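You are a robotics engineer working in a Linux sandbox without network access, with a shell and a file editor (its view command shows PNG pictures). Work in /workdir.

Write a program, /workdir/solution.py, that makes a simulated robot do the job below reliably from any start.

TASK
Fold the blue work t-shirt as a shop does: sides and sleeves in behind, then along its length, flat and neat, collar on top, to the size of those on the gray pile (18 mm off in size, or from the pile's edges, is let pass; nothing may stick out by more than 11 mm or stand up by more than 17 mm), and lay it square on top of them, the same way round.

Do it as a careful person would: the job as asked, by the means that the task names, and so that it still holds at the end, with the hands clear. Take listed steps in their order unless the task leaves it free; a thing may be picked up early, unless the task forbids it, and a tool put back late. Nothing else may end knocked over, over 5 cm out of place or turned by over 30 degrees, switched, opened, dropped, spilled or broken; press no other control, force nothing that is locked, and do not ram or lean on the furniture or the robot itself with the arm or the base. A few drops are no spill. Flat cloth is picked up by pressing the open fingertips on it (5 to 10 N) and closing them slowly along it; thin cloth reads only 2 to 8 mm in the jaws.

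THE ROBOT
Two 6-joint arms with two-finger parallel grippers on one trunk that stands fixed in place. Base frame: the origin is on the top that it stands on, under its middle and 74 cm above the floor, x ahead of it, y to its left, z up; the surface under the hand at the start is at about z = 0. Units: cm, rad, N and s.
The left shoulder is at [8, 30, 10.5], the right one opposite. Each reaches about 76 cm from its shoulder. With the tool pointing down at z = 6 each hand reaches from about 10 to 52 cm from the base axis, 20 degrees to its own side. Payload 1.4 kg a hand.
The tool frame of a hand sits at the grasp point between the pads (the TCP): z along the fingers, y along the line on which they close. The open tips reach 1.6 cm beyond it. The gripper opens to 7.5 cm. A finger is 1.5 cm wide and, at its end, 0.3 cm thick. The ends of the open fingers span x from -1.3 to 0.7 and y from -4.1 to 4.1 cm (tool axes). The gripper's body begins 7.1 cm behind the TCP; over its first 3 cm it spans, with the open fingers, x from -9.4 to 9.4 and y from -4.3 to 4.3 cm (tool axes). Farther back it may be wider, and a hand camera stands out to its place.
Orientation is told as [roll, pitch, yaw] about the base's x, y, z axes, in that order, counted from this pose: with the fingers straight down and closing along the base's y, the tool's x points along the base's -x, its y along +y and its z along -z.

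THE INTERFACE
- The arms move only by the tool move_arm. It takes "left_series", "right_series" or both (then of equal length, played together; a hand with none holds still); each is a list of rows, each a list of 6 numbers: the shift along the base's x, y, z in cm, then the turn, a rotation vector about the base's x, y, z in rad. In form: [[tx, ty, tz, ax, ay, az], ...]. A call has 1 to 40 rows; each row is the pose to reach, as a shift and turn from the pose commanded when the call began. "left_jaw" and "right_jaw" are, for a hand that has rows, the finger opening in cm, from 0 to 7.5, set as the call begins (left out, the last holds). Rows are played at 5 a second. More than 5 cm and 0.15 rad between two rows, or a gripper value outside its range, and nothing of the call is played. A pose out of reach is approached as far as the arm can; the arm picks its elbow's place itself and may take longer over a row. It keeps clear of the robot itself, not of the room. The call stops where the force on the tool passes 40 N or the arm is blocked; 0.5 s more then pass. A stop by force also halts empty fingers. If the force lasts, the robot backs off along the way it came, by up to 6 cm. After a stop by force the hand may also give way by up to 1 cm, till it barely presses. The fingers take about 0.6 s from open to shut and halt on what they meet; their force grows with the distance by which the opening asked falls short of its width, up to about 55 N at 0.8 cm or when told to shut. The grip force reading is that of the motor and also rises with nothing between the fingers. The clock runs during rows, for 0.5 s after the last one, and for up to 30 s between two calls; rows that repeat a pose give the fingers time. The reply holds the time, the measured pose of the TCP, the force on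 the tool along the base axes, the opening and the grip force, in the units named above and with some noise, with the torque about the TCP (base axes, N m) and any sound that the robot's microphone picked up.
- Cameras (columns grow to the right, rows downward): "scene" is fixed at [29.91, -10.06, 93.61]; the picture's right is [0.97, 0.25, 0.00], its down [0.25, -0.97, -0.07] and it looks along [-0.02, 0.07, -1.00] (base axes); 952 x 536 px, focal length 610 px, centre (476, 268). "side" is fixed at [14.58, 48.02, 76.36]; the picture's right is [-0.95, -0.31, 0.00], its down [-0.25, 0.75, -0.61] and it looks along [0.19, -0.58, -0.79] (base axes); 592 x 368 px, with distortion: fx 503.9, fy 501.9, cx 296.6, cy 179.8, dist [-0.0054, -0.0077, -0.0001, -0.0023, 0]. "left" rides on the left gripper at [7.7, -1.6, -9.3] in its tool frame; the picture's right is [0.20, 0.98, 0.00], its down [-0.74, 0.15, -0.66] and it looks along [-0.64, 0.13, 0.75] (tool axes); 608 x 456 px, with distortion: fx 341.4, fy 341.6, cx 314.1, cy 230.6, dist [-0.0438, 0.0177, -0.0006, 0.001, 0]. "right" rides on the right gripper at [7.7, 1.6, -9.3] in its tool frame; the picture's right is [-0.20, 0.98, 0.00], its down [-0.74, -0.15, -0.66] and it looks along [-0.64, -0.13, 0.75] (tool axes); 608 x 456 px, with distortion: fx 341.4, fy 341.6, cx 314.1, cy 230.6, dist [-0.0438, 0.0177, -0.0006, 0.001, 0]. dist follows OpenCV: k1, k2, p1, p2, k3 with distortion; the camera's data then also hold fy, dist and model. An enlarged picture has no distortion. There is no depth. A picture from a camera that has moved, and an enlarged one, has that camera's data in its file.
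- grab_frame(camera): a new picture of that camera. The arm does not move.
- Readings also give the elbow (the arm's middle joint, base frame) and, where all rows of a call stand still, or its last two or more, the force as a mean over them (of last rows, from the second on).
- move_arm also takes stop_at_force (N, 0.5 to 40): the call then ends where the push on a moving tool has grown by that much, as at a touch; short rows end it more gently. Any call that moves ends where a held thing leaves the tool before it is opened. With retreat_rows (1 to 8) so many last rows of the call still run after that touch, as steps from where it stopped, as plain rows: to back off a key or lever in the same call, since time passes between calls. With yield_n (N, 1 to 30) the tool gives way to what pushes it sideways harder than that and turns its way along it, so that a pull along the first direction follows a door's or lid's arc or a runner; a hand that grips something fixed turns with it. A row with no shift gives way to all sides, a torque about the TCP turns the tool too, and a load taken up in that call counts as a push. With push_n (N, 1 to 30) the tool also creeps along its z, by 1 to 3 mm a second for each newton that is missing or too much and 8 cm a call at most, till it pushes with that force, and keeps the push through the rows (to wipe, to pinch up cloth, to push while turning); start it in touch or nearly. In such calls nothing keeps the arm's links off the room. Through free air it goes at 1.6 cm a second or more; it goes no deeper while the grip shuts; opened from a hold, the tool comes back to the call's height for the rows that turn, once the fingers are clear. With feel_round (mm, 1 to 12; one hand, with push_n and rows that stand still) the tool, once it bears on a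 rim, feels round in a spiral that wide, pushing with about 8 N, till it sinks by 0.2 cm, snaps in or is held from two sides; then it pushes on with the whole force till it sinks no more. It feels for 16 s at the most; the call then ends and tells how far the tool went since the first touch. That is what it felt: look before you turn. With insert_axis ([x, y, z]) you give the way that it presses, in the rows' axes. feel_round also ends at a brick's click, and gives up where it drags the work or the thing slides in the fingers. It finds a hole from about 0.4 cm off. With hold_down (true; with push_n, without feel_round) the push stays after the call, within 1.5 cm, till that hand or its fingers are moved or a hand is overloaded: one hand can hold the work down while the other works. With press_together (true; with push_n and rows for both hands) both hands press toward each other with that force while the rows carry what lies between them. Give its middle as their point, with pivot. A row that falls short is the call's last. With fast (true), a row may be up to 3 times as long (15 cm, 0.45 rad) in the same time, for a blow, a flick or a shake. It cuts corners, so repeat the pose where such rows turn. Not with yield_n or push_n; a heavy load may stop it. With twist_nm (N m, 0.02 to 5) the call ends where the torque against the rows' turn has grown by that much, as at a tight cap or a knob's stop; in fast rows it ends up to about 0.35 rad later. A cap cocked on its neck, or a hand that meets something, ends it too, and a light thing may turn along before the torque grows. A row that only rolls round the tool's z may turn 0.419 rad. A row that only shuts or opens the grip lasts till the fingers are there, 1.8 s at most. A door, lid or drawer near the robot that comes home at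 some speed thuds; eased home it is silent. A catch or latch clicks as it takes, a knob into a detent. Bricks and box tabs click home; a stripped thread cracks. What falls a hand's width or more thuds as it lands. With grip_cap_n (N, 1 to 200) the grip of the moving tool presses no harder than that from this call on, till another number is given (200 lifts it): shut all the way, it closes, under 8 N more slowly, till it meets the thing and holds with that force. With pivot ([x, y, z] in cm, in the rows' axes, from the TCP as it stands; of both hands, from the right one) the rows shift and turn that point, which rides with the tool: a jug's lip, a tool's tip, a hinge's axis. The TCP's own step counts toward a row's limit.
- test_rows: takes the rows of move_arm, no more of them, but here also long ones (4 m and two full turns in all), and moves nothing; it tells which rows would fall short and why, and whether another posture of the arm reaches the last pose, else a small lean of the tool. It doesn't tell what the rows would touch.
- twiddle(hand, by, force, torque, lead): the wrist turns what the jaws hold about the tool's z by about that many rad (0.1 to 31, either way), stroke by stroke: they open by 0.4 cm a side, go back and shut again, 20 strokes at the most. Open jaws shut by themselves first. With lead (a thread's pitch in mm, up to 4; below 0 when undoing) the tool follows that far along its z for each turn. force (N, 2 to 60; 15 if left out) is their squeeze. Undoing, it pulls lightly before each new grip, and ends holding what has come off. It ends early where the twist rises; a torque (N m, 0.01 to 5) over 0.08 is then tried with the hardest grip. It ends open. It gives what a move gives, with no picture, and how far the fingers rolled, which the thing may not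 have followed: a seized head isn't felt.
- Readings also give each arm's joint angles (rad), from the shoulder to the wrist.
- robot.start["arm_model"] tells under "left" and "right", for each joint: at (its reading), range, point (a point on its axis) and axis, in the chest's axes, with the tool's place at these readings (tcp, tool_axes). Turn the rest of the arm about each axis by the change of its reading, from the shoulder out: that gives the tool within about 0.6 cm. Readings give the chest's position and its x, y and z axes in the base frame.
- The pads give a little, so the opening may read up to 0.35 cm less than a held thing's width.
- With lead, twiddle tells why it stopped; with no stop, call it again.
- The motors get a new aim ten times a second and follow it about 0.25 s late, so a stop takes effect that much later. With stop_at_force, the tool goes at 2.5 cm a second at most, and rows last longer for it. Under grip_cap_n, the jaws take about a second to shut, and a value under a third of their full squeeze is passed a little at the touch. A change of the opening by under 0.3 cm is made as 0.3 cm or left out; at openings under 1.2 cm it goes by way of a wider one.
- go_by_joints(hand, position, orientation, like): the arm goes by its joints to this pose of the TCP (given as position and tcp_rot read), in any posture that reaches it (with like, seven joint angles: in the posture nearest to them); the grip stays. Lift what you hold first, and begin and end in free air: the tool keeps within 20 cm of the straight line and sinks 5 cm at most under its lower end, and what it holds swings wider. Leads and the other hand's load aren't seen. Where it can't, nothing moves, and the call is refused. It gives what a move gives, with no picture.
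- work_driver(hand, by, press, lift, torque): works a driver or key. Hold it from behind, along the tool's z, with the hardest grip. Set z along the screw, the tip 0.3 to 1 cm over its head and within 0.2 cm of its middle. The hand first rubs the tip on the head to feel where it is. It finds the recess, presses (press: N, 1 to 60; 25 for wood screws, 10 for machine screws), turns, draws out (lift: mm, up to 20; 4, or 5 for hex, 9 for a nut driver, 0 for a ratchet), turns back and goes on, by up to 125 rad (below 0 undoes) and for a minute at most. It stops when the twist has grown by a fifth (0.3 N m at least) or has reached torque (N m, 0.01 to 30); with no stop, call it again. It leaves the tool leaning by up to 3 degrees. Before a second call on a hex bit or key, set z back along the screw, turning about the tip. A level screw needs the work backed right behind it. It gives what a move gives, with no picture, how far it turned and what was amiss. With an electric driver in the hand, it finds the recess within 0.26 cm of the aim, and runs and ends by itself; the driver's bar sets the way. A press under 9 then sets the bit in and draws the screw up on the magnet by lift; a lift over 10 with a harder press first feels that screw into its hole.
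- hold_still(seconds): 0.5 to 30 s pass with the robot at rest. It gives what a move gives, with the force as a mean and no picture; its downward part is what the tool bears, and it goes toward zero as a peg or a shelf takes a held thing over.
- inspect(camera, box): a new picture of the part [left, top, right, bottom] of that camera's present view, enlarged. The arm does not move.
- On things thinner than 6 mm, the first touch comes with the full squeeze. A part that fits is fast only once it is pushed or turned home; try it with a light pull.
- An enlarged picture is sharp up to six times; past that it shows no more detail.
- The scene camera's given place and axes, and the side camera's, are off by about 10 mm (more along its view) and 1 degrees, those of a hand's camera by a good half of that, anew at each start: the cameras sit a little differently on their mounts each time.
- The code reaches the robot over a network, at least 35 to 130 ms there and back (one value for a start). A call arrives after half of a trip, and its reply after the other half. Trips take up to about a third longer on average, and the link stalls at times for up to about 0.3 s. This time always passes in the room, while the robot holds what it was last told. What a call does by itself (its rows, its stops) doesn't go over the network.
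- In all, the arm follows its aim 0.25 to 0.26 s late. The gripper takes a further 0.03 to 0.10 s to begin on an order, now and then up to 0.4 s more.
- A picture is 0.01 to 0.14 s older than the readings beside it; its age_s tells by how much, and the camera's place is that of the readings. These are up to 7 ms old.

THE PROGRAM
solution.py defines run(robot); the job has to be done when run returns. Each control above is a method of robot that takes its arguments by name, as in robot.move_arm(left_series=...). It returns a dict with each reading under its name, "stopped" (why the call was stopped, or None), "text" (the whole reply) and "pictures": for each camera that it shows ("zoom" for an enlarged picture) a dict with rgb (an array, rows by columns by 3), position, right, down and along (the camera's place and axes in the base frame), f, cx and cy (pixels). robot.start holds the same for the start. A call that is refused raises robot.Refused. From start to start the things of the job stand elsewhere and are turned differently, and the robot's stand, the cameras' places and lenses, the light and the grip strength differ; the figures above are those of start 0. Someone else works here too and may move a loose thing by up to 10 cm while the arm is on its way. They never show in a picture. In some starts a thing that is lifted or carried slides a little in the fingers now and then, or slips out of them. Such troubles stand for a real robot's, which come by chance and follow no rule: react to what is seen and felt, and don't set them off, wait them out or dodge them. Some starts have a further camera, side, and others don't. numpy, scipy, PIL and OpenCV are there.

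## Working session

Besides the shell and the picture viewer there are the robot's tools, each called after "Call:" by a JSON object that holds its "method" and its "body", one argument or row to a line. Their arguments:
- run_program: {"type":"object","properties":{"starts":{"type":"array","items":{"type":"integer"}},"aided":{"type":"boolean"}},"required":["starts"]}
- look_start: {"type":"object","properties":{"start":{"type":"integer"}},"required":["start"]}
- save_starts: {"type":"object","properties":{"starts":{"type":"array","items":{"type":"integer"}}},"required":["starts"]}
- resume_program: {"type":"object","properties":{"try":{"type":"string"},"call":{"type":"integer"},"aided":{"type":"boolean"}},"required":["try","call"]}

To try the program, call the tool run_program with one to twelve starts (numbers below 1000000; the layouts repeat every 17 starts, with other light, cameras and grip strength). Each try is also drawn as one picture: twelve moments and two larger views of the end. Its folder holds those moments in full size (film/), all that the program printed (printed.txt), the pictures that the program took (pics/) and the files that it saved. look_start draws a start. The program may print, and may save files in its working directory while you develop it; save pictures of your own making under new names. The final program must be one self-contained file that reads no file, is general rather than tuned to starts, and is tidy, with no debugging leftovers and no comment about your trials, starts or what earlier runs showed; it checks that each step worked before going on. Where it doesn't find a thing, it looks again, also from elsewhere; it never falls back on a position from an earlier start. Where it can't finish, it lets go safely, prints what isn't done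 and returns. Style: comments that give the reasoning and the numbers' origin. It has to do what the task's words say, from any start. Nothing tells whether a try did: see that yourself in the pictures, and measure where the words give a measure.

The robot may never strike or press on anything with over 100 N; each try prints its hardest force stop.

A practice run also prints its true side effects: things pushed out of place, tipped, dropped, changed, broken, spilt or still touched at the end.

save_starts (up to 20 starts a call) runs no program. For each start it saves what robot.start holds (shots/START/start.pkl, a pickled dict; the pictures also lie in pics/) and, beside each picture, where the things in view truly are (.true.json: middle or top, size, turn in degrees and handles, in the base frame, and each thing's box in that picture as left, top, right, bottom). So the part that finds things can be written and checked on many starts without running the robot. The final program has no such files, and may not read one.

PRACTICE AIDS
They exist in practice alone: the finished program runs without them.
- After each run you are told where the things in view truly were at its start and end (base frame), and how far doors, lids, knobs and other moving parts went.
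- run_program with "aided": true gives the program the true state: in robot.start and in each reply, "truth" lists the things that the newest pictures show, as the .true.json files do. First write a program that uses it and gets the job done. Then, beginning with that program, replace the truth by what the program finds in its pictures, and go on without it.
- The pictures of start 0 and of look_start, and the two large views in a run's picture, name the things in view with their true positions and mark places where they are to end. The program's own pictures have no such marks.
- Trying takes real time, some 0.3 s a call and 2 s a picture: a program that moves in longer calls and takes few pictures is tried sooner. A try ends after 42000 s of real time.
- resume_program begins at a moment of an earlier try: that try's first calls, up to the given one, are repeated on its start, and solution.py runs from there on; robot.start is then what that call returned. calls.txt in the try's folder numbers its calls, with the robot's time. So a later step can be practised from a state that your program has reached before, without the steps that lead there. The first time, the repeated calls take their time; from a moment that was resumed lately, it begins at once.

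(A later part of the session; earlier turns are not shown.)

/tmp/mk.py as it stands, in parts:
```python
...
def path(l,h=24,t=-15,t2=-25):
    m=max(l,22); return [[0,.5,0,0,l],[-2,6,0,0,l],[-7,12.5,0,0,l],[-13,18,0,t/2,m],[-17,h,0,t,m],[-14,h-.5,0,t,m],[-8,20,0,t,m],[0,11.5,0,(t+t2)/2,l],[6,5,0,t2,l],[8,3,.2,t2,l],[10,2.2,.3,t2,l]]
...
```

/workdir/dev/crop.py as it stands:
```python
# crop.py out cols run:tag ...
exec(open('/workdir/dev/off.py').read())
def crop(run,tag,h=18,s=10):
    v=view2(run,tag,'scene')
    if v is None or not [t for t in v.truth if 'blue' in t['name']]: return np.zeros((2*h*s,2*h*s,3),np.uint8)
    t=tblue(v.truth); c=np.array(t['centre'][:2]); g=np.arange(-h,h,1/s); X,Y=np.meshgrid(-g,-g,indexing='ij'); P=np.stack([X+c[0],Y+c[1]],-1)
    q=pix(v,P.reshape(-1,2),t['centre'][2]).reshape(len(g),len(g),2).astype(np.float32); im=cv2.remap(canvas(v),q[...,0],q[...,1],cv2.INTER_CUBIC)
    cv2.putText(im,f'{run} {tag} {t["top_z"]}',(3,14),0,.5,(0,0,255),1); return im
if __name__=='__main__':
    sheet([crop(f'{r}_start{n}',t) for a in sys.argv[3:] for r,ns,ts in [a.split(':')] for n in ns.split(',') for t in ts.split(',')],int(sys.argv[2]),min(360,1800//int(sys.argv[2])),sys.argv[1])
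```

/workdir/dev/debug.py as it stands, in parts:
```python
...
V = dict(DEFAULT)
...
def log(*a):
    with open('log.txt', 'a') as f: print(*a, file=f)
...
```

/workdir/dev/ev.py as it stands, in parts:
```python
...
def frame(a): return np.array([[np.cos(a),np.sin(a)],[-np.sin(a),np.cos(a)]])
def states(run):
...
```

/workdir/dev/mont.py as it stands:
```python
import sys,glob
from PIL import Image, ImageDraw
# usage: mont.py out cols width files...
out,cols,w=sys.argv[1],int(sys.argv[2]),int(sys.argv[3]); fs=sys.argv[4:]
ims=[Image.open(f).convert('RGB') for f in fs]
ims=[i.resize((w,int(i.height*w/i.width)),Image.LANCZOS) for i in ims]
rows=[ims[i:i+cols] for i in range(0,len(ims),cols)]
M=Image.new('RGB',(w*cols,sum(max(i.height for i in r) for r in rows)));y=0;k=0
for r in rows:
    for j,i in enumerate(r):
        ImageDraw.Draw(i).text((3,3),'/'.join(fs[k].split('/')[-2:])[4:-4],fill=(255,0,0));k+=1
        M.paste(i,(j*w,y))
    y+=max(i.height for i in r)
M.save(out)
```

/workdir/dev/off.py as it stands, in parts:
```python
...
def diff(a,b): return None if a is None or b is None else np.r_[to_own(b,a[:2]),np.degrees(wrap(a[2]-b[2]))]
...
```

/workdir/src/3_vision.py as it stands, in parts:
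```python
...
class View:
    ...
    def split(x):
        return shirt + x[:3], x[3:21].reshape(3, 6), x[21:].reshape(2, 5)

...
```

View /tmp/m.png

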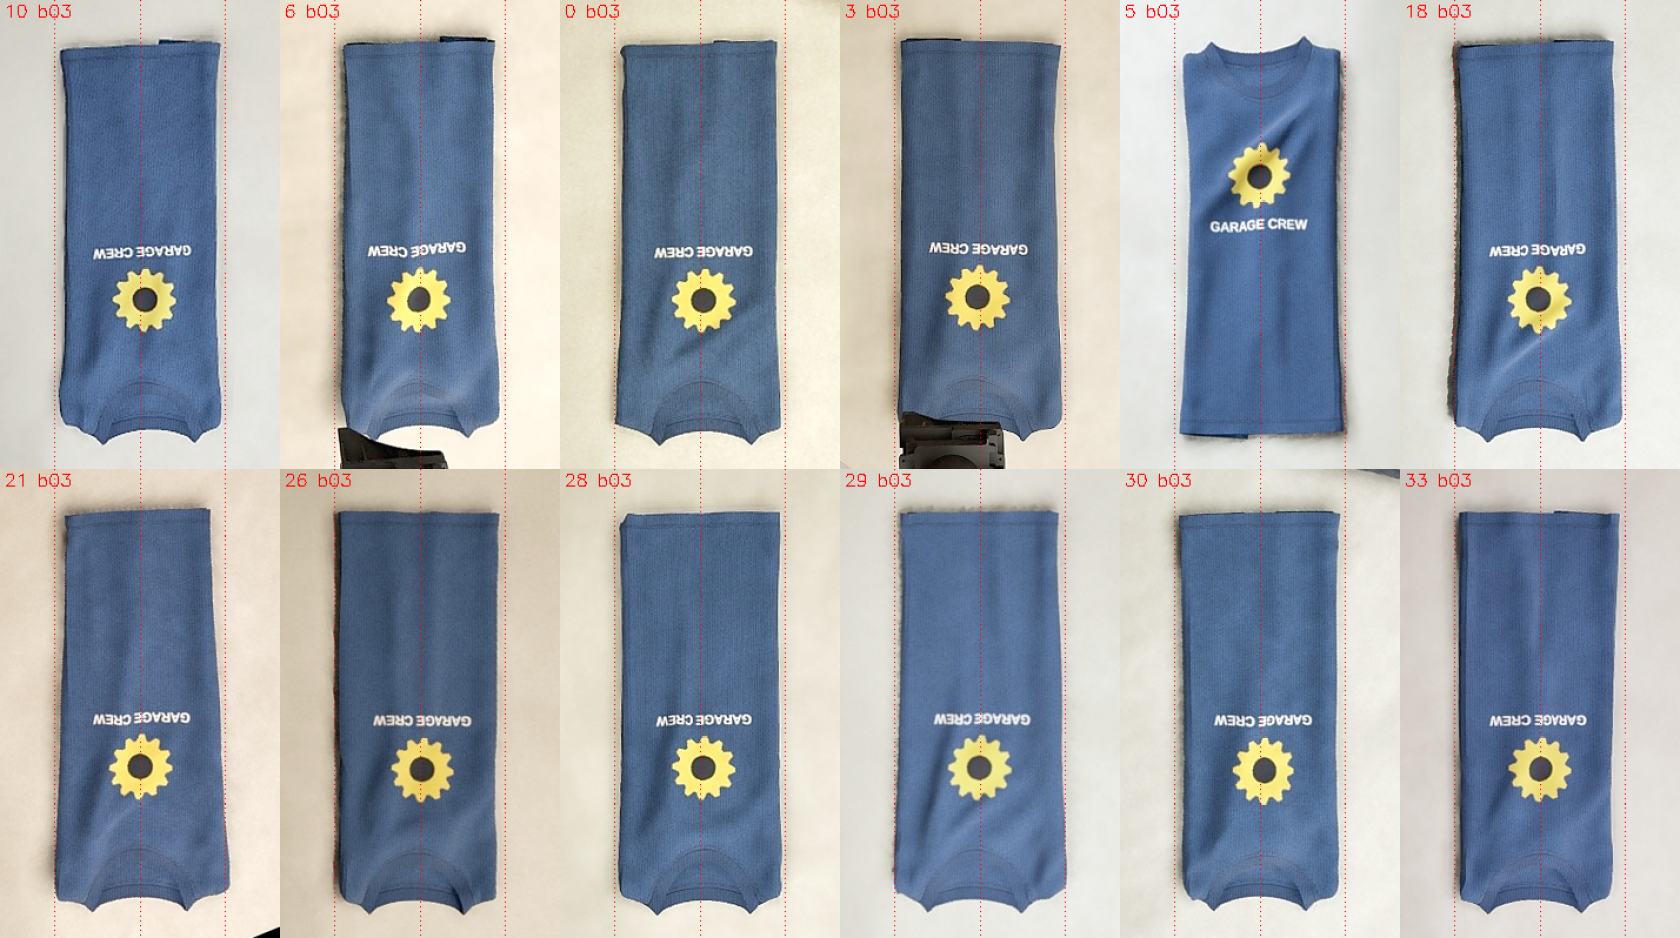

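```bash
cd /workdir; cat > /tmp/w2.py <<'E'
import sys,glob,re; sys.path.insert(0,'/workdir/dev')
from ev import *
for r in sys.argv[1:]:
  for run in sorted(glob.glob(f'/workdir/runs/{r}_start*'),key=lambda r:int(r.split('start')[1])):
    S=states(run); out=[]
    for tag in ('a03','b03','g01','g03'):
        if tag not in S: continue
        t=S[tag][0]; C=np.array(t['corners'])[:,:2]; n=np.array(t['neck'][:2]); O=np.array(t['own_corners'])[:,:2]
        if tag=='a03': continue
        c=C.mean(0); f=np.arctan2(*(c-n)[::-1]); L=(C-n)@frame(f).T; o=np.argsort(L[:,0]); far=C[o[2:]].mean(0); f=np.arctan2(*(far-n)[::-1]); F=frame(f); L=(C-n)@F.T; sh=L[o[:2]]; sh=sh[np.argsort(-sh[:,1])]; O=(O-n)@F.T
        out.append('%s a%3.0f sh %s sl %s%s w%.1f'%(tag,np.degrees(f),sh[:,1],O[2],O[3],abs(np.diff(L[o[2:],1]))[0]) if tag!='g01' else 'a%3.0f'%np.degrees(f))
    print('%3s'%run.split('start')[1],' | '.join(out))
E
python3 /tmp/w2.py 027 026; ls runs/027_start29/film; cat runs/027_start29/calls.txt | sed -n 50,66p | cut -c1-150
```

```text
  0 b03 a104 sh [11.1 -9.0] sl [ 7.2 -3.3][ 9.1  5.6] w18.6 | a 17 | g03 a 16 sh [11.8 -9.5] sl [ 4.8 -2.6][ 8.0  5.4] w17.9
  3 b03 a 99 sh [ 9.1 -9.9] sl [ 7.4 -4.0][ 7.8  5.6] w19.4 | a 11 | g03 a 10 sh [  9.3 -12.3] sl [ 5.7 -3.9][ 5.3  1.8] w18.1
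  5 b03 a104 sh [10.2 -8.8] sl [ 7.0 -4.4][ 9.2  7.8] w19.7 | a 14 | g03 a  9 sh [ 10.1 -11.2] sl [ 5.9 -5.0][ 6.0  5.0] w17.2
  6 b03 a 96 sh [ 8.7 -8.4] sl [ 5.9 -3.5][ 8.7  4.9] w18.5 | a 15 | g03 a 16 sh [13.0 -9.9] sl [ 3.8 -1.7][ 7.9  3.5] w17.6
 10 b03 a101 sh [10.3 -8.6] sl [ 7.2 -0.3][ 8.7  5.0] w19.6 | a 18 | g03 a 22 sh [ 12.1 -10.2] sl [ 5.8 -2.7][ 6.7  3.5] w17.7
 18 b03 a101 sh [  9.8 -10.2] sl [ 6.6 -5.5][ 8.7  5.5] w18.7 | a 13 | g03 a 12 sh [ 11.7 -11.1] sl [ 4.9 -3.3][ 6.8  2.3] w18.4
 21 b03 a102 sh [  9.9 -11.0] sl [ 5.9 -3.6][ 7.9  4.7] w17.4 | a 12 | g03 a 12 sh [ 13.8 -10.7] sl [ 2.7  1.9][ 7.4  3.3] w17.9
 26 b03 a102 sh [ 8.9 -9.1] sl [ 7.3 -3.1][ 9.1  4.0] w19.2 | a 14 | g03 a 13 sh [ 10.2 -11.1] sl [ 6.4 -3.6][ 6.6  4.1] w18.6
 28 b03 a 99 sh [ 9.9 -9.3] sl [ 6.7 -4.1][ 9.4  4.3] w19.3 | a 14 | g03 a 15 sh [13.9 -9.4] sl [ 3.7  1.5][ 8.5  4.4] w18.2
 29 b03 a 99 sh [  9.4 -11.1] sl [ 7.1 -4.5][ 8.0  4.3] w19.1 | a 12 | g03 a 13 sh [ 12.9 -11.4] sl [ 4.4  1.1][ 7.2  0.2] w19.4
 30 b03 a 99 sh [ 8.6 -9.1] sl [ 6.9 -0.9][ 8.5  3.3] w19.5 | a 16 | g03 a 13 sh [  9.3 -12.2] sl [ 5.1 -3.6][ 5.9  0.5] w17.6
 33 b03 a 99 sh [ 9.3 -8.9] sl [ 7.2 -1.4][ 9.4  7.7] w19.5 | a 16 | g03 a 19 sh [  9.5 -11.2] sl [ 5.9 -3.4][ 6.6  3.6] w18.4
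  0 b03 a104 sh [10.6 -9.0] sl [ 6.7 -4.7][ 8.2  5.3] w18.3 | a 16 | g03 a -3 sh [10.3 -9.5] sl [ 4.7 -3.4][ 4.3  3.2] w15.9
  1 b03 a103 sh [  9.8 -10.0] sl [ 6.5 -5.7][ 7.8  3.8] w19.2 | a 12 | g03 a-57 sh [ 8.3  2.1] sl [ 6.7  1.4][-0.4  5.0] w6.5
  3 b03 a100 sh [10.1 -9.8] sl [ 7.0 -4.0][ 7.6  6.8] w18.5 | a 12 | g03 a -6 sh [ 9.4 -9.8] sl [ 4.2 -3.2][ 3.4  5.1] w16.8
  4 b03 a101 sh [  9.0 -10.8] sl [ 6.5 -3.3][ 8.5  2.8] w19.3 | a 10 | g03 a  8 sh [ 10.0 -10.0] sl [ 2.3 -2.5][ 4.7  2.8] w18.5
  5 b03 a104 sh [ 10.1 -10.2] sl [ 7.6 -4.4][ 8.0  5.2] w19.4 | a 13 | g03 a-66 sh [ 5.9  0.3] sl [ 5.4  0.8][-0.9  4.0] w8.2
  6 b03 a 97 sh [ 9.1 -9.1] sl [ 5.7 -2.8][ 9.0  4.5] w17.9 | a 15 | g03 a 10 sh [ 9.3 -9.4] sl [ 4.6 -3.8][ 5.7  4.1] w18.2
  7 b03 a 98 sh [ 9.5 -9.2] sl [ 6.7 -2.6][ 8.9  6.1] w17.5 | a 13 | g03 a  2 sh [ 9.9 -8.6] sl [ 3.4 -3.0][ 4.1  5.1] w17.7
  8 b03 a100 sh [ 9.0 -9.3] sl [ 6.6 -1.8][ 8.9  3.7] w19.5 | a 15 | g03 a  2 sh [  8.1 -10.0] sl [ 4.3 -2.6][ 3.6  3.6] w19.0
  9 b03 a104 sh [10.1 -9.9] sl [ 6.7 -1.3][ 8.2  4.4] w19.4 | a 14 | g03 a -7 sh [  9.1 -10.5] sl [ 5.1 -1.9][ 3.1  3.4] w18.2
 10 b03 a102 sh [11.0 -8.0] sl [ 6.9 -0.8][ 8.5  5.5] w19.2 | a 19 | g03 a 12 sh [10.9 -8.9] sl [ 5.2 -3.5][ 5.1  5.0] w17.7
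 14 b03 a101 sh [ 9.6 -9.7] sl [ 6.6 -4.8][ 8.2  3.9] w18.4 | a 16 | g03 a 18 sh [10.5 -9.5] sl [ 2.0 -4.2][ 5.6  1.9] w17.9
 15 b03 a 98 sh [10.1 -9.2] sl [ 6.4 -4.7][ 8.3  4.2] w17.9 | a 13 | g03 a 18 sh [10.9 -9.2] sl [ 2.5 -2.4][ 4.9  4.1] w17.5
00_0s.png
01_18s.png
02_56s.png
03_84s.png
04_116s.png
05_141s.png
06_171s.png
07_190s.png
08_207s.png
09_216s.png
10_243s.png
11_251s.png
50 90.6 s move_arm
51 90.6 s grab_frame
52 95.6 s move_arm
53 95.7 s grab_frame
54 96.9 s move_arm
55 97.7 s move_arm
56 100.1 s move_arm
57 104.0 s move_arm
58 106.8 s move_arm
59 107.8 s move_arm
60 109.0 s move_arm
61 113.7 s move_arm
62 113.8 s grab_frame
63 115.8 s move_arm
64 115.8 s grab_frame
65 119.2 s move_arm
66 119.2 s grab_frame
```

```bash
cd /workdir; sed -i "s/for tag in ('a03','b03','g01','g03'):/for tag in ['b03']+[k for k in S if re.match('g0[3-9]',k)]:/" /tmp/w2.py; python3 /tmp/w2.py 026 025 024 023 | cut -c1-260; head -1 runs/026_start0/log.txt | cut -c1-600; ls runs/026_start0/g*jpg runs/024_start0/g*jpg
```

```text
  0 b03 a104 sh [10.6 -9.0] sl [ 6.7 -4.7][ 8.2  5.3] w18.3 | g03 a -3 sh [10.3 -9.5] sl [ 4.7 -3.4][ 4.3  3.2] w15.9 | g04 a 15 sh [ 11.4 -11.3] sl [ 6.0 -4.3][ 6.1  2.1] w17.8
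  1 b03 a103 sh [  9.8 -10.0] sl [ 6.5 -5.7][ 7.8  3.8] w19.2 | g03 a-57 sh [ 8.3  2.1] sl [ 6.7  1.4][-0.4  5.0] w6.5 | g04 a 11 sh [ 10.9 -11.1] sl [ 6.1 -5.0][ 7.4  2.9] w18.4
  3 b03 a100 sh [10.1 -9.8] sl [ 7.0 -4.0][ 7.6  6.8] w18.5 | g03 a -6 sh [ 9.4 -9.8] sl [ 4.2 -3.2][ 3.4  5.1] w16.8 | g04 a  8 sh [ 11.2 -11.0] sl [ 5.7 -3.3][ 6.5  4.8] w18.2
  4 b03 a101 sh [  9.0 -10.8] sl [ 6.5 -3.3][ 8.5  2.8] w19.3 | g03 a  8 sh [ 10.0 -10.0] sl [ 2.3 -2.5][ 4.7  2.8] w18.5 | g04 a  8 sh [ 10.4 -12.2] sl [ 5.5 -3.3][ 7.3  1.9] w18.3
  5 b03 a104 sh [ 10.1 -10.2] sl [ 7.6 -4.4][ 8.0  5.2] w19.4 | g03 a-66 sh [ 5.9  0.3] sl [ 5.4  0.8][-0.9  4.0] w8.2 | g04 a  9 sh [ 10.9 -12.1] sl [ 5.5 -4.4][ 5.9  1.8] w18.7
  6 b03 a 97 sh [ 9.1 -9.1] sl [ 5.7 -2.8][ 9.0  4.5] w17.9 | g03 a 10 sh [ 9.3 -9.4] sl [ 4.6 -3.8][ 5.7  4.1] w18.2 | g04 a 17 sh [ 11.3 -12.0] sl [ 4.4 -4.7][ 6.3  3.3] w17.0
  7 b03 a 98 sh [ 9.5 -9.2] sl [ 6.7 -2.6][ 8.9  6.1] w17.5 | g03 a  2 sh [ 9.9 -8.6] sl [ 3.4 -3.0][ 4.1  5.1] w17.7 | g04 a 13 sh [  9.5 -10.4] sl [ 5.8 -3.8][ 7.1  4.4] w17.3
  8 b03 a100 sh [ 9.0 -9.3] sl [ 6.6 -1.8][ 8.9  3.7] w19.5 | g03 a  2 sh [  8.1 -10.0] sl [ 4.3 -2.6][ 3.6  3.6] w19.0 | g04 a 14 sh [  9.2 -10.3] sl [ 6.5 -3.1][ 7.5  3.2] w17.6
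  9 b03 a104 sh [10.1 -9.9] sl [ 6.7 -1.3][ 8.2  4.4] w19.4 | g03 a -7 sh [  9.1 -10.5] sl [ 5.1 -1.9][ 3.1  3.4] w18.2 | g04 a 12 sh [ 10.5 -11.3] sl [ 5.7 -3.9][ 5.8  2.5] w18.1
 10 b03 a102 sh [11.0 -8.0] sl [ 6.9 -0.8][ 8.5  5.5] w19.2 | g03 a 12 sh [10.9 -8.9] sl [ 5.2 -3.5][ 5.1  5.0] w17.7 | g04 a 18 sh [ 11.2 -10.1] sl [ 6.1 -3.6][ 6.6  5.6] w17.0
 14 b03 a101 sh [ 9.6 -9.7] sl [ 6.6 -4.8][ 8.2  3.9] w18.4 | g03 a 18 sh [10.5 -9.5] sl [ 2.0 -4.2][ 5.6  1.9] w17.9 | g04 a 16 sh [ 11.9 -10.3] sl [ 4.8 -3.9][ 7.2  2.0] w18.7
 15 b03 a 98 sh [10.1 -9.2] sl [ 6.4 -4.7][ 8.3  4.2] w17.9 | g03 a 18 sh [10.9 -9.2] sl [ 2.5 -2.4][ 4.9  4.1] w17.5 | g04 a 14 sh [ 12.2 -10.9] sl [ 3.5 -2.0][ 6.6  3.9] w17.4
  4 
  7 
 11 
 14 
 15 
  0 b03 a104 sh [10.9 -9.1] sl [ 6.9 -3.7][ 8.7  5.0] w18.7 | g03 a  3 sh [10.1 -9.1] sl [ 3.5 -3.7][ 4.0  4.9] w17.3 | g04 a 16 sh [ 11.1 -10.1] sl [ 5.5 -3.9][ 8.2  4.9] w17.6
  1 b03 a103 sh [ 10.0 -10.0] sl [ 7.3 -5.3][ 8.2  6.0] w19.0 | g03 a-64 sh [ 6.4 -0.8] sl [ 4.9 -0.5][-1.2  3.2] w6.2 | g04 a  9 sh [ 10.3 -11.2] sl [ 4.9 -3.9][ 6.3  2.8] w18.1
  3 b03 a100 sh [ 9.5 -9.1] sl [ 6.4 -3.9][ 7.6  3.4] w17.8 | g03 a -5 sh [ 9.2 -9.1] sl [ 4.7 -3.7][ 3.7  4.9] w16.6 | g04 a 13 sh [ 10.8 -10.2] sl [ 5.2 -4.0][ 7.4  4.7] w18.3
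  4 b03 a102 sh [  9.8 -10.0] sl [ 6.6 -5.2][ 8.4  2.8] w19.1 | g03 a 93 sh [ 2.4 -5.0] sl [-2.9 -1.2][ 6.2 -2.1] w6.2 | g04 a 13 sh [ 11.0 -10.1] sl [ 4.1 -3.7][ 7.3  4.5] w18.2
  5 b03 a103 sh [  9.9 -10.1] sl [ 7.3 -4.8][ 7.8  6.0] w19.3 | g03 a-58 sh [ 8.7  1.5] sl [ 6.3  1.4][-1.1  5.8] w8.0 | g04 a 10 sh [ 10.2 -11.1] sl [ 5.8 -5.0][ 6.6  3.0] w16.6
  6 b03 a 97 sh [  9.0 -10.0] sl [ 6.7 -3.0][ 7.8  4.1] w17.1 | g03 a 10 sh [  8.8 -10.2] sl [ 3.9 -1.5][ 5.7  3.1] w19.1 | g04 a 15 sh [ 10.5 -10.4] sl [ 3.7 -1.7][ 7.9  3.3] w18.0
  7 b03 a 98 sh [10.1 -9.1] sl [ 6.4 -4.0][ 8.6  6.1] w18.1 | g03 a 13 sh [10.6 -8.9] sl [ 2.9 -4.1][ 4.4  4.4] w19.2 | g04 a 13 sh [ 11.0 -10.4] sl [ 5.8 -4.1][ 5.9  4.4] w17.0
  8 b03 a100 sh [  8.8 -10.0] sl [ 6.8  2.4][ 8.5  4.7] w20.4 | g03 a 18 sh [  9.2 -10.1] sl [ 5.0 -0.2][ 7.0  0.3] w19.3 | g04 a 15 sh [ 10.3 -11.2] sl [ 5.9  0.1][ 8.8  1.2] w18.1
  9 b03 a103 sh [ 10.2 -10.0] sl [ 6.0 -3.1][ 8.3  4.7] w19.8 | g03 a  6 sh [  9.9 -10.0] sl [ 2.7 -3.8][ 4.8  2.4] w20.1 | g04 a 13 sh [ 11.4 -12.1] sl [ 5.0 -4.2][ 5.7  1.7] w18.5
 10 b03 a101 sh [10.8 -8.1] sl [ 6.0 -4.1][ 8.3  5.5] w18.6 | g03 a 22 sh [10.7 -8.0] sl [ 2.7 -3.9][ 6.4  4.2] w18.1 | g04 a 17 sh [12.0 -9.1] sl [ 4.8 -3.2][ 7.7  4.9] w17.4
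 14 b03 a101 sh [ 9.2 -9.8] sl [ 6.3 -4.8][ 8.0  6.9] w18.8 | g03 a 11 sh [  9.6 -10.0] sl [ 2.0 -4.2][ 3.4  5.8] w17.5 | g04 a 16 sh [ 10.3 -10.1] sl [ 5.1 -3.9][ 7.0  5.8] w17.6
 15 b03 a 97 sh [ 8.8 -9.9] sl [ 8.2 -1.8][ 7.7  3.6] w17.7 | g03 a 14 sh [10.0 -9.6] sl [ 3.9 -1.8][ 5.8  4.1] w17.2 | g04 a 13 sh [ 10.9 -11.4] sl [ 5.1 -2.1][ 7.8  2.9] w17.4
  2 
{'half': (8.8, 9.5, 9.8), 'f': 10, 'neck': 12, 'inset': 2.2, 'open1': 6, 'at': 0.3, 'path': [[0, 0.5, 0, 0, 14], [-2, 6, 0, 0, 14], [-7, 12.5, 0, 0, 14], [-13, 18, 0, -7.5, 22], [-17, 24, 0, -15, 22], [-14, 23.5, 0, -15, 22], [-8, 20, 0, -15, 22], [0, 11.5, 0, -20.0, 14], [6, 5, 0, -25, 14], [8, 3, 0.2, -25, 14], [10, 2.2, 0.3, -25, 14]], 'k': 6, 'v1': 2.8, 'v2': 2.6, 'press': 8, 'thick': 0.3, 'pause': 1, 'force': 6, 'gx': 1.7, 'open2': 6, 'zd': 8.5, 'zl': 6.7, 'vt': 2.2, 'bias': (0, 0), 'miss': 1.2, 'out': (-4.5, 0, 7.5, 8), 'back': (-4.5, 0, 7.5, 8), 'release': (4.5, 1.7, 0.5), 'pats': [(8.5
runs/024_start0/g01_scene.jpg
runs/024_start0/g02_scene.jpg
runs/024_start0/g03_left.jpg
runs/024_start0/g03_right.jpg
runs/024_start0/g03_scene.jpg
runs/024_start0/g04_left.jpg
runs/024_start0/g04_right.jpg
runs/024_start0/g04_scene.jpg
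runs/026_start0/g01_scene.jpg
runs/026_start0/g02_scene.jpg
runs/026_start0/g03_left.jpg
runs/026_start0/g03_right.jpg
runs/026_start0/g03_scene.jpg
runs/026_start0/g04_left.jpg
runs/026_start0/g04_right.jpg
runs/026_start0/g04_scene.jpg
```

```bash
cd /workdir; for n in 29 21 28 5 26 33; do echo "== $n"; sed -n '/^strip/,/^package/p' runs/027_start$n/log.txt | grep -v TRUTH | sed -n '8,20p' | cut -c1-150; done
```

```text
== 29
[56] g go<set_jaws<pinch n=1 t=100.1 real=1832 
     left [32.11  5.53  0.66] [-76.   0.  18.] err [ 0.33 -0.49  1.26] F [-0.5, -0.5, 6.6] w 0.51
     right [35.95 -8.98  0.26] [103.  -2.  18.] err [0.43 0.05 1.23] F [0.5, -0.1, 5.9] w 0.65
[57] g carry<lift_and_lay<fold_length n=15 t=104.0 real=1994 
     left [24.05  4.11 20.17] [-76. -15.  23.] err [0.03 0.02 0.17] F [-0.4, 0.6, 1.1] w 0.49
     right [ 27.45 -11.13  19.92] [103.  -7.  26.] err [-0.31 -0.17 -0.08] F [-3.7, -1.9, -4.5] w 0.65
[58] g carry<lift_and_lay<fold_length n=11 t=106.8 real=2117 
     left [41.33  8.57  2.36] [-76. -24.  15.] err [-0.08 -0.16  0.16] F [-5.4, 1.3, -1.2] w 0.49
     right [45.17 -6.87  2.59] [103.   4.  17.] err [-0.13  0.04  0.39] F [-5.6, -3.0, -1.6] w 0.62
[59] g go<set_jaws<lift_and_lay n=1 t=107.8 real=2158 
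     left [41.34  8.6   2.38] [-76. -24.  15.] err [-0.07 -0.13  0.18] F [-2.9, 1.0, -1.8] w 3.97
     right [45.2  -6.85  2.6 ] [103.   4.  17.] err [-0.1   0.06  0.4 ] F [-2.7, -0.7, -1.0] w 4.02
[60] g lift_and_lay<fold_length<g n=3 t=109.0 real=2188 
== 21
[54] g go<set_jaws<pinch n=1 t=95.9 real=1885 
     left [32.46  4.86  0.81] [-77.   1.  19.] err [ 0.25 -0.44  1.28] F [-2.0, 1.0, 5.7] w 0.58
     right [35.77 -9.14  0.3 ] [103.  -1.  18.] err [0.27 0.2  1.25] F [-0.9, -1.0, 5.6] w 0.64
[55] g carry<lift_and_lay<fold_length n=15 t=99.7 real=2050 
     left [24.53  3.54 20.21] [-77. -14.  24.] err [0.13 0.   0.21] F [-1.9, 0.9, 0.4] w 0.55
     right [ 27.47 -11.16  20.06] [102.  -6.  26.] err [-0.24 -0.05  0.06] F [-1.5, -0.7, -0.2] w 0.64
[56] g carry<lift_and_lay<fold_length n=11 t=102.4 real=2178 
     left [41.76  7.46  2.35] [-77. -23.  16.] err [-0.13 -0.33  0.15] F [-8.0, 2.8, -2.6] w 0.55
     right [45.04 -7.42  2.48] [102.   5.  17.] err [-0.29  0.01  0.28] F [-8.7, -4.3, -1.8] w 0.64
[57] g go<set_jaws<lift_and_lay n=1 t=103.4 real=2220 
     left [41.78  7.47  2.36] [-77. -23.  16.] err [-0.11 -0.32  0.16] F [-0.3, -0.1, 0.4] w 3.94
     right [45.17 -7.41  2.48] [102.   5.  17.] err [-0.15  0.02  0.28] F [-2.3, -0.7, -0.5] w 4.03
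[58] g lift_and_lay<fold_length<g n=3 t=104.6 real=2261 
== 28
[54] g go<set_jaws<pinch n=1 t=94.2 real=1821 
     left [32.73  4.76  1.39] [-76.   0.  18.] err [ 0.01 -0.55  1.32] F [-2.7, 1.9, 5.9] w 0.48
     right [36.59 -9.27  0.3 ] [103.  -1.  18.] err [0.27 0.17 1.2 ] F [-0.4, 0.1, 6.4] w 0.53
[55] g carry<lift_and_lay<fold_length n=15 t=98.0 real=1996 
     left [25.06  3.6  20.14] [-76. -14.  23.] err [0.11 0.18 0.14] F [-3.5, 1.6, -3.4] w 0.48
     right [ 28.13 -11.73  19.86] [103.  -5.  25.] err [-0.42 -0.4  -0.14] F [-4.1, -1.9, -4.8] w 0.53
[56] g carry<lift_and_lay<fold_length n=11 t=100.8 real=2151 
     left [42.57  7.83  2.25] [-77. -25.  15.] err [ 0.2  -0.15  0.05] F [-5.6, 0.9, -1.9] w 0.48
     right [45.81 -7.31  2.48] [103.   5.  17.] err [-0.29  0.05  0.28] F [-3.2, -1.5, -2.3] w 0.53
[57] g go<set_jaws<lift_and_lay n=1 t=101.7 real=2193 
     left [42.57  7.82  2.27] [-77. -25.  15.] err [ 0.2  -0.15  0.07] F [-2.9, 0.3, -0.9] w 3.98
     right [45.99 -7.22  2.35] [103.   5.  17.] err [-0.11  0.14  0.15] F [-1.8, -1.0, -0.6] w 4.01
[58] g lift_and_lay<fold_length<g n=3 t=103.0 real=2236 
== 5
[54] g go<set_jaws<pinch n=1 t=96.4 real=1867 
     left [33.4   5.07  0.36] [-76.   0.  20.] err [ 0.13 -0.46  1.25] F [0.1, 0.0, 4.2] w 0.48
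     right [37.49 -8.5   0.5 ] [104.  -2.  19.] err [0.59 0.17 1.31] F [3.9, 2.1, 6.7] w 0.63
[55] g carry<lift_and_lay<fold_length n=15 t=100.2 real=2046 
     left [25.7   3.52 20.09] [-75. -14.  25.] err [ 0.17 -0.03  0.09] F [-0.5, 0.6, -1.3] w 0.48
     right [ 28.89 -10.81  19.89] [103.  -4.  26.] err [-0.26 -0.17 -0.11] F [-4.0, -0.1, -3.8] w 0.63
[56] g carry<lift_and_lay<fold_length n=11 t=103.0 real=2180 
     left [43.15  7.98  2.37] [-75. -21.  17.] err [ 0.27 -0.32  0.17] F [2.0, -1.5, 0.2] w 0.48
     right [46.46 -6.36  2.53] [104.   5.  18.] err [-0.2   0.12  0.33] F [2.4, 1.7, 1.5] w 0.63
[57] g go<set_jaws<lift_and_lay n=1 t=109.5 real=2422 
     left [43.2   7.97  2.34] [-75. -21.  17.] err [ 0.31 -0.32  0.14] F [-2.1, 1.4, -0.5] w 3.96
     right [46.45 -6.29  2.52] [104.   5.  18.] err [-0.21  0.19  0.32] F [-0.2, 0.3, 0.0] w 4.02
[58] g lift_and_lay<fold_length<g n=3 t=111.2 real=2472 
== 26
[54] g go<set_jaws<pinch n=1 t=94.2 real=1926 
     left [34.19  4.28  0.51] [-75.   1.  21.] err [ 0.49 -0.61  1.27] F [-2.0, 1.3, 5.9] w 0.66
     right [37.75 -9.08  0.45] [105.  -1.  20.] err [0.29 0.12 1.28] F [-0.5, -0.8, 6.6] w 0.62
[55] g carry<lift_and_lay<fold_length n=15 t=97.9 real=2110 
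     left [25.97  2.93 20.06] [-75. -14.  25.] err [-0.01  0.1   0.06] F [-2.8, 1.1, -2.9] w 0.62
     right [ 29.53 -11.44  19.92] [104.  -4.  25.] err [-0.2  -0.18 -0.08] F [-2.2, -0.2, -2.2] w 0.62
[56] g carry<lift_and_lay<fold_length n=11 t=100.7 real=2245 
     left [43.38  7.57  2.39] [-75. -21.  18.] err [ 0.09 -0.18  0.19] F [4.1, -0.9, 0.4] w 0.62
     right [47.14 -6.77  2.49] [105.   5.  18.] err [-0.06  0.14  0.29] F [-8.1, -3.7, -2.0] w 0.62
[57] g go<set_jaws<lift_and_lay n=1 t=102.2 real=2308 
     left [43.3   7.66  2.32] [-75. -22.  18.] err [ 0.01 -0.1   0.12] F [-3.0, 0.5, -0.2] w 4.0
     right [47.21 -6.68  2.54] [105.   5.  18.] err [0.01 0.23 0.34] F [-0.2, 0.4, 0.3] w 4.0
[58] g lift_and_lay<fold_length<g n=3 t=103.5 real=2358 
== 33
[54] g go<set_jaws<pinch n=1 t=94.8 real=1796 
     left [33.67  3.99  0.46] [-73.   1.  21.] err [ 0.33 -0.58  1.27] F [0.4, -0.3, 6.6] w 0.64
     right [38.04 -8.76  1.04] [106.  -2.  19.] err [0.58 0.4  1.36] F [-2.0, -1.0, 4.7] w 0.6
[55] g carry<lift_and_lay<fold_length n=15 t=98.6 real=1961 
     left [25.88  2.3  20.2 ] [-73. -13.  25.] err [0.2  0.03 0.2 ] F [-1.1, -0.2, 0.8] w 0.64
     right [ 29.74 -11.5   20.05] [106.  -3.  25.] err [-0.06 -0.04  0.05] F [-3.8, -0.6, -3.9] w 0.6
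[56] g carry<lift_and_lay<fold_length n=11 t=101.3 real=2090 
     left [42.88  7.58  2.41] [-73. -21.  18.] err [ 0.05 -0.15  0.21] F [2.7, -0.5, 0.4] w 0.63
     right [47.83 -5.96  2.21] [107.   5.  18.] err [0.7  0.62 0.01] F [-10.1, -2.5, -2.6] w 0.6
[57] g go<set_jaws<lift_and_lay n=1 t=106.9 real=2296 
     left [42.85  7.62  2.31] [-73. -22.  18.] err [ 0.02 -0.1   0.11] F [-2.5, 0.6, -0.3] w 4.03
     right [47.98 -5.9   2.33] [106.   5.  18.] err [0.86 0.68 0.13] F [-1.2, 0.3, -0.8] w 3.99
[58] g lift_and_lay<fold_length<g n=3 t=108.1 real=2337 
```

```bash
cd /workdir; python3 - <<'E'
import glob,re
for r in ('021','022','023','024','026'):
  for run in sorted(glob.glob(f'runs/{r}_start*'),key=lambda r:int(r.split('start')[1])):
    try: V=eval(open(run+'/log.txt').readline())
    except Exception as e: print(run,e); continue
    print(run[5:],{k:V.get(k) for k in ('half','inset','open1','at','k','v1','v2','press','pause')},V.get('path') if run.endswith(('start0','start1','start3','start4','start2')) else hash(str(V.get('path')))%1000)
E
diff <(sed -n '/^def plan_length/,/^# ---/p' old/src024/5_job.py) <(sed -n '/^def plan_length/,/^# ---/p' old/src026/5_job.py)
```

```text
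021_start2 {'half': (8.8, 9.5, 9.8), 'inset': 2.2, 'open1': 6, 'at': 0.3, 'k': 6, 'v1': 2.8, 'v2': 2.6, 'press': 8, 'pause': 1} [[0, 0.5, 0, 0, 14], [-2, 6, 0, 0, 14], [-7, 12.5, 0, 0, 14], [-13, 18, 0, -7.5, 22], [-17, 24, 0, -15, 22], [-14, 23.5, 0, -15, 22], [-8, 20, 0, -15, 22], [0, 11.5, 0, -20.0, 14], [6, 5, 0, -25, 14], [8, 3, 0.2, -25, 14], [10, 2.2, 0.3, -25, 14]]
022_start2 {'half': (8.8, 9.5, 9.8), 'inset': 2.2, 'open1': 6, 'at': 0.3, 'k': 6, 'v1': 2.8, 'v2': 2.6, 'press': 8, 'pause': 1} [[0, 0.5, 0, 0, 14], [-2, 6, 0, 0, 14], [-7, 12.5, 0, 0, 14], [-13, 18, 0, -7.5, 22], [-17, 24, 0, -15, 22], [-14, 23.5, 0, -15, 22], [-8, 20, 0, -15, 22], [0, 11.5, 0, -20.0, 14], [6, 5, 0, -25, 14], [8, 3, 0.2, -25, 14], [10, 2.2, 0.3, -25, 14]]
023_start2 {'half': (8.8, 9.5, 9.8), 'inset': 2.2, 'open1': 6, 'at': 0.3, 'k': 6, 'v1': 2.8, 'v2': 2.6, 'press': 8, 'pause': 1} [[0, 0.5, 0, 0, 14], [-2, 6, 0, 0, 14], [-7, 12.5, 0, 0, 14], [-13, 18, 0, -7.5, 22], [-17, 24, 0, -15, 22], [-14, 23.5, 0, -15, 22], [-8, 20, 0, -15, 22], [0, 11.5, 0, -20.0, 14], [6, 5, 0, -25, 14], [8, 3, 0.2, -25, 14], [10, 2.2, 0.3, -25, 14]]
024_start0 {'half': (8.8, 9.5, 9.8), 'inset': 2.2, 'open1': 6, 'at': 0.3, 'k': 6, 'v1': 2.8, 'v2': 2.6, 'press': 8, 'pause': 1} [[0, 0.5, 0, 0, 14], [-2, 6, 0, 0, 14], [-7, 12.5, 0, 0, 14], [-13, 18, 0, -7.5, 22], [-17, 24, 0, -15, 22], [-14, 23.5, 0, -15, 22], [-8, 20, 0, -15, 22], [0, 11.5, 0, -20.0, 14], [6, 5, 0, -25, 14], [8, 3, 0.2, -25, 14], [10, 2.2, 0.3, -25, 14]]
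024_start1 {'half': (8.8, 9.5, 9.8), 'inset': 2.2, 'open1': 6, 'at': 0.3, 'k': 6, 'v1': 2.8, 'v2': 2.6, 'press': 8, 'pause': 1} [[0, 0.5, 0, 0, 14], [-2, 6, 0, 0, 14], [-7, 12.5, 0, 0, 14], [-13, 18, 0, -7.5, 22], [-17, 24, 0, -15, 22], [-14, 23.5, 0, -15, 22], [-8, 20, 0, -15, 22], [0, 11.5, 0, -20.0, 14], [6, 5, 0, -25, 14], [8, 3, 0.2, -25, 14], [10, 2.2, 0.3, -25, 14]]
024_start3 {'half': (8.8, 9.5, 9.8), 'inset': 2.2, 'open1': 6, 'at': 0.3, 'k': 6, 'v1': 2.8, 'v2': 2.6, 'press': 8, 'pause': 1} [[0, 0.5, 0, 0, 14], [-2, 6, 0, 0, 14], [-7, 12.5, 0, 0, 14], [-13, 18, 0, -7.5, 22], [-17, 24, 0, -15, 22], [-14, 23.5, 0, -15, 22], [-8, 20, 0, -15, 22], [0, 11.5, 0, -20.0, 14], [6, 5, 0, -25, 14], [8, 3, 0.2, -25, 14], [10, 2.2, 0.3, -25, 14]]
024_start4 {'half': (8.8, 9.5, 9.8), 'inset': 2.2, 'open1': 6, 'at': 0.3, 'k': 6, 'v1': 2.8, 'v2': 2.6, 'press': 8, 'pause': 1} [[0, 0.5, 0, 0, 14], [-2, 6, 0, 0, 14], [-7, 12.5, 0, 0, 14], [-13, 18, 0, -7.5, 22], [-17, 24, 0, -15, 22], [-14, 23.5, 0, -15, 22], [-8, 20, 0, -15, 22], [0, 11.5, 0, -20.0, 14], [6, 5, 0, -25, 14], [8, 3, 0.2, -25, 14], [10, 2.2, 0.3, -25, 14]]
024_start5 {'half': (8.8, 9.5, 9.8), 'inset': 2.2, 'open1': 6, 'at': 0.3, 'k': 6, 'v1': 2.8, 'v2': 2.6, 'press': 8, 'pause': 1} 67
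024_start6 {'half': (8.8, 9.5, 9.8), 'inset': 2.2, 'open1': 6, 'at': 0.3, 'k': 6, 'v1': 2.8, 'v2': 2.6, 'press': 8, 'pause': 1} 67
024_start7 {'half': (8.8, 9.5, 9.8), 'inset': 2.2, 'open1': 6, 'at': 0.3, 'k': 6, 'v1': 2.8, 'v2': 2.6, 'press': 8, 'pause': 1} 67
024_start8 {'half': (8.8, 9.5, 9.8), 'inset': 2.2, 'open1': 6, 'at': 0.3, 'k': 6, 'v1': 2.8, 'v2': 2.6, 'press': 8, 'pause': 1} 67
024_start9 {'half': (8.8, 9.5, 9.8), 'inset': 2.2, 'open1': 6, 'at': 0.3, 'k': 6, 'v1': 2.8, 'v2': 2.6, 'press': 8, 'pause': 1} 67
024_start10 {'half': (8.8, 9.5, 9.8), 'inset': 2.2, 'open1': 6, 'at': 0.3, 'k': 6, 'v1': 2.8, 'v2': 2.6, 'press': 8, 'pause': 1} 67
024_start14 {'half': (8.8, 9.5, 9.8), 'inset': 2.2, 'open1': 6, 'at': 0.3, 'k': 6, 'v1': 2.8, 'v2': 2.6, 'press': 8, 'pause': 1} 67
024_start15 {'half': (8.8, 9.5, 9.8), 'inset': 2.2, 'open1': 6, 'at': 0.3, 'k': 6, 'v1': 2.8, 'v2': 2.6, 'press': 8, 'pause': 1} 67
026_start0 {'half': (8.8, 9.5, 9.8), 'inset': 2.2, 'open1': 6, 'at': 0.3, 'k': 6, 'v1': 2.8, 'v2': 2.6, 'press': 8, 'pause': 1} [[0, 0.5, 0, 0, 14], [-2, 6, 0, 0, 14], [-7, 12.5, 0, 0, 14], [-13, 18, 0, -7.5, 22], [-17, 24, 0, -15, 22], [-14, 23.5, 0, -15, 22], [-8, 20, 0, -15, 22], [0, 11.5, 0, -20.0, 14], [6, 5, 0, -25, 14], [8, 3, 0.2, -25, 14], [10, 2.2, 0.3, -25, 14]]
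026_start1 {'half': (8.8, 9.5, 9.8), 'inset': 2.2, 'open1': 6, 'at': 0.3, 'k': 6, 'v1': 2.8, 'v2': 2.6, 'press': 8, 'pause': 1} [[0, 0.5, 0, 0, 14], [-2, 6, 0, 0, 14], [-7, 12.5, 0, 0, 14], [-13, 18, 0, -7.5, 22], [-17, 24, 0, -15, 22], [-14, 23.5, 0, -15, 22], [-8, 20, 0, -15, 22], [0, 11.5, 0, -20.0, 14], [6, 5, 0, -25, 14], [8, 3, 0.2, -25, 14], [10, 2.2, 0.3, -25, 14]]
026_start3 {'half': (8.8, 9.5, 9.8), 'inset': 2.2, 'open1': 6, 'at': 0.3, 'k': 6, 'v1': 2.8, 'v2': 2.6, 'press': 8, 'pause': 1} [[0, 0.5, 0, 0, 14], [-2, 6, 0, 0, 14], [-7, 12.5, 0, 0, 14], [-13, 18, 0, -7.5, 22], [-17, 24, 0, -15, 22], [-14, 23.5, 0, -15, 22], [-8, 20, 0, -15, 22], [0, 11.5, 0, -20.0, 14], [6, 5, 0, -25, 14], [8, 3, 0.2, -25, 14], [10, 2.2, 0.3, -25, 14]]
026_start4 {'half': (8.8, 9.5, 9.8), 'inset': 2.2, 'open1': 6, 'at': 0.3, 'k': 6, 'v1': 2.8, 'v2': 2.6, 'press': 8, 'pause': 1} [[0, 0.5, 0, 0, 14], [-2, 6, 0, 0, 14], [-7, 12.5, 0, 0, 14], [-13, 18, 0, -7.5, 22], [-17, 24, 0, -15, 22], [-14, 23.5, 0, -15, 22], [-8, 20, 0, -15, 22], [0, 11.5, 0, -20.0, 14], [6, 5, 0, -25, 14], [8, 3, 0.2, -25, 14], [10, 2.2, 0.3, -25, 14]]
026_start5 {'half': (8.8, 9.5, 9.8), 'inset': 2.2, 'open1': 6, 'at': 0.3, 'k': 6, 'v1': 2.8, 'v2': 2.6, 'press': 8, 'pause': 1} 67
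026_start6 {'half': (8.8, 9.5, 9.8), 'inset': 2.2, 'open1': 6, 'at': 0.3, 'k': 6, 'v1': 2.8, 'v2': 2.6, 'press': 8, 'pause': 1} 67
026_start7 {'half': (8.8, 9.5, 9.8), 'inset': 2.2, 'open1': 6, 'at': 0.3, 'k': 6, 'v1': 2.8, 'v2': 2.6, 'press': 8, 'pause': 1} 67
026_start8 {'half': (8.8, 9.5, 9.8), 'inset': 2.2, 'open1': 6, 'at': 0.3, 'k': 6, 'v1': 2.8, 'v2': 2.6, 'press': 8, 'pause': 1} 67
026_start9 {'half': (8.8, 9.5, 9.8), 'inset': 2.2, 'open1': 6, 'at': 0.3, 'k': 6, 'v1': 2.8, 'v2': 2.6, 'press': 8, 'pause': 1} 67
026_start10 {'half': (8.8, 9.5, 9.8), 'inset': 2.2, 'open1': 6, 'at': 0.3, 'k': 6, 'v1': 2.8, 'v2': 2.6, 'press': 8, 'pause': 1} 67
026_start14 {'half': (8.8, 9.5, 9.8), 'inset': 2.2, 'open1': 6, 'at': 0.3, 'k': 6, 'v1': 2.8, 'v2': 2.6, 'press': 8, 'pause': 1} 67
026_start15 {'half': (8.8, 9.5, 9.8), 'inset': 2.2, 'open1': 6, 'at': 0.3, 'k': 6, 'v1': 2.8, 'v2': 2.6, 'press': 8, 'pause': 1} 67
```

```bash
cd /workdir; python3 dev/mont.py /tmp/m.png 4 450 $(for n in 0 5 6 7 ; do ls runs/026_start$n/g03_left.jpg ; done; for n in 0 5 6 7 ; do ls runs/026_start$n/g03_right.jpg ; done); timeout 100 python3 dev/crop.py /tmp/c1.png 4 026:0,5,6,7:g01 026:0,5,6,7:g03 026:0,5,6,7:g04
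```

```text
(no output)
```

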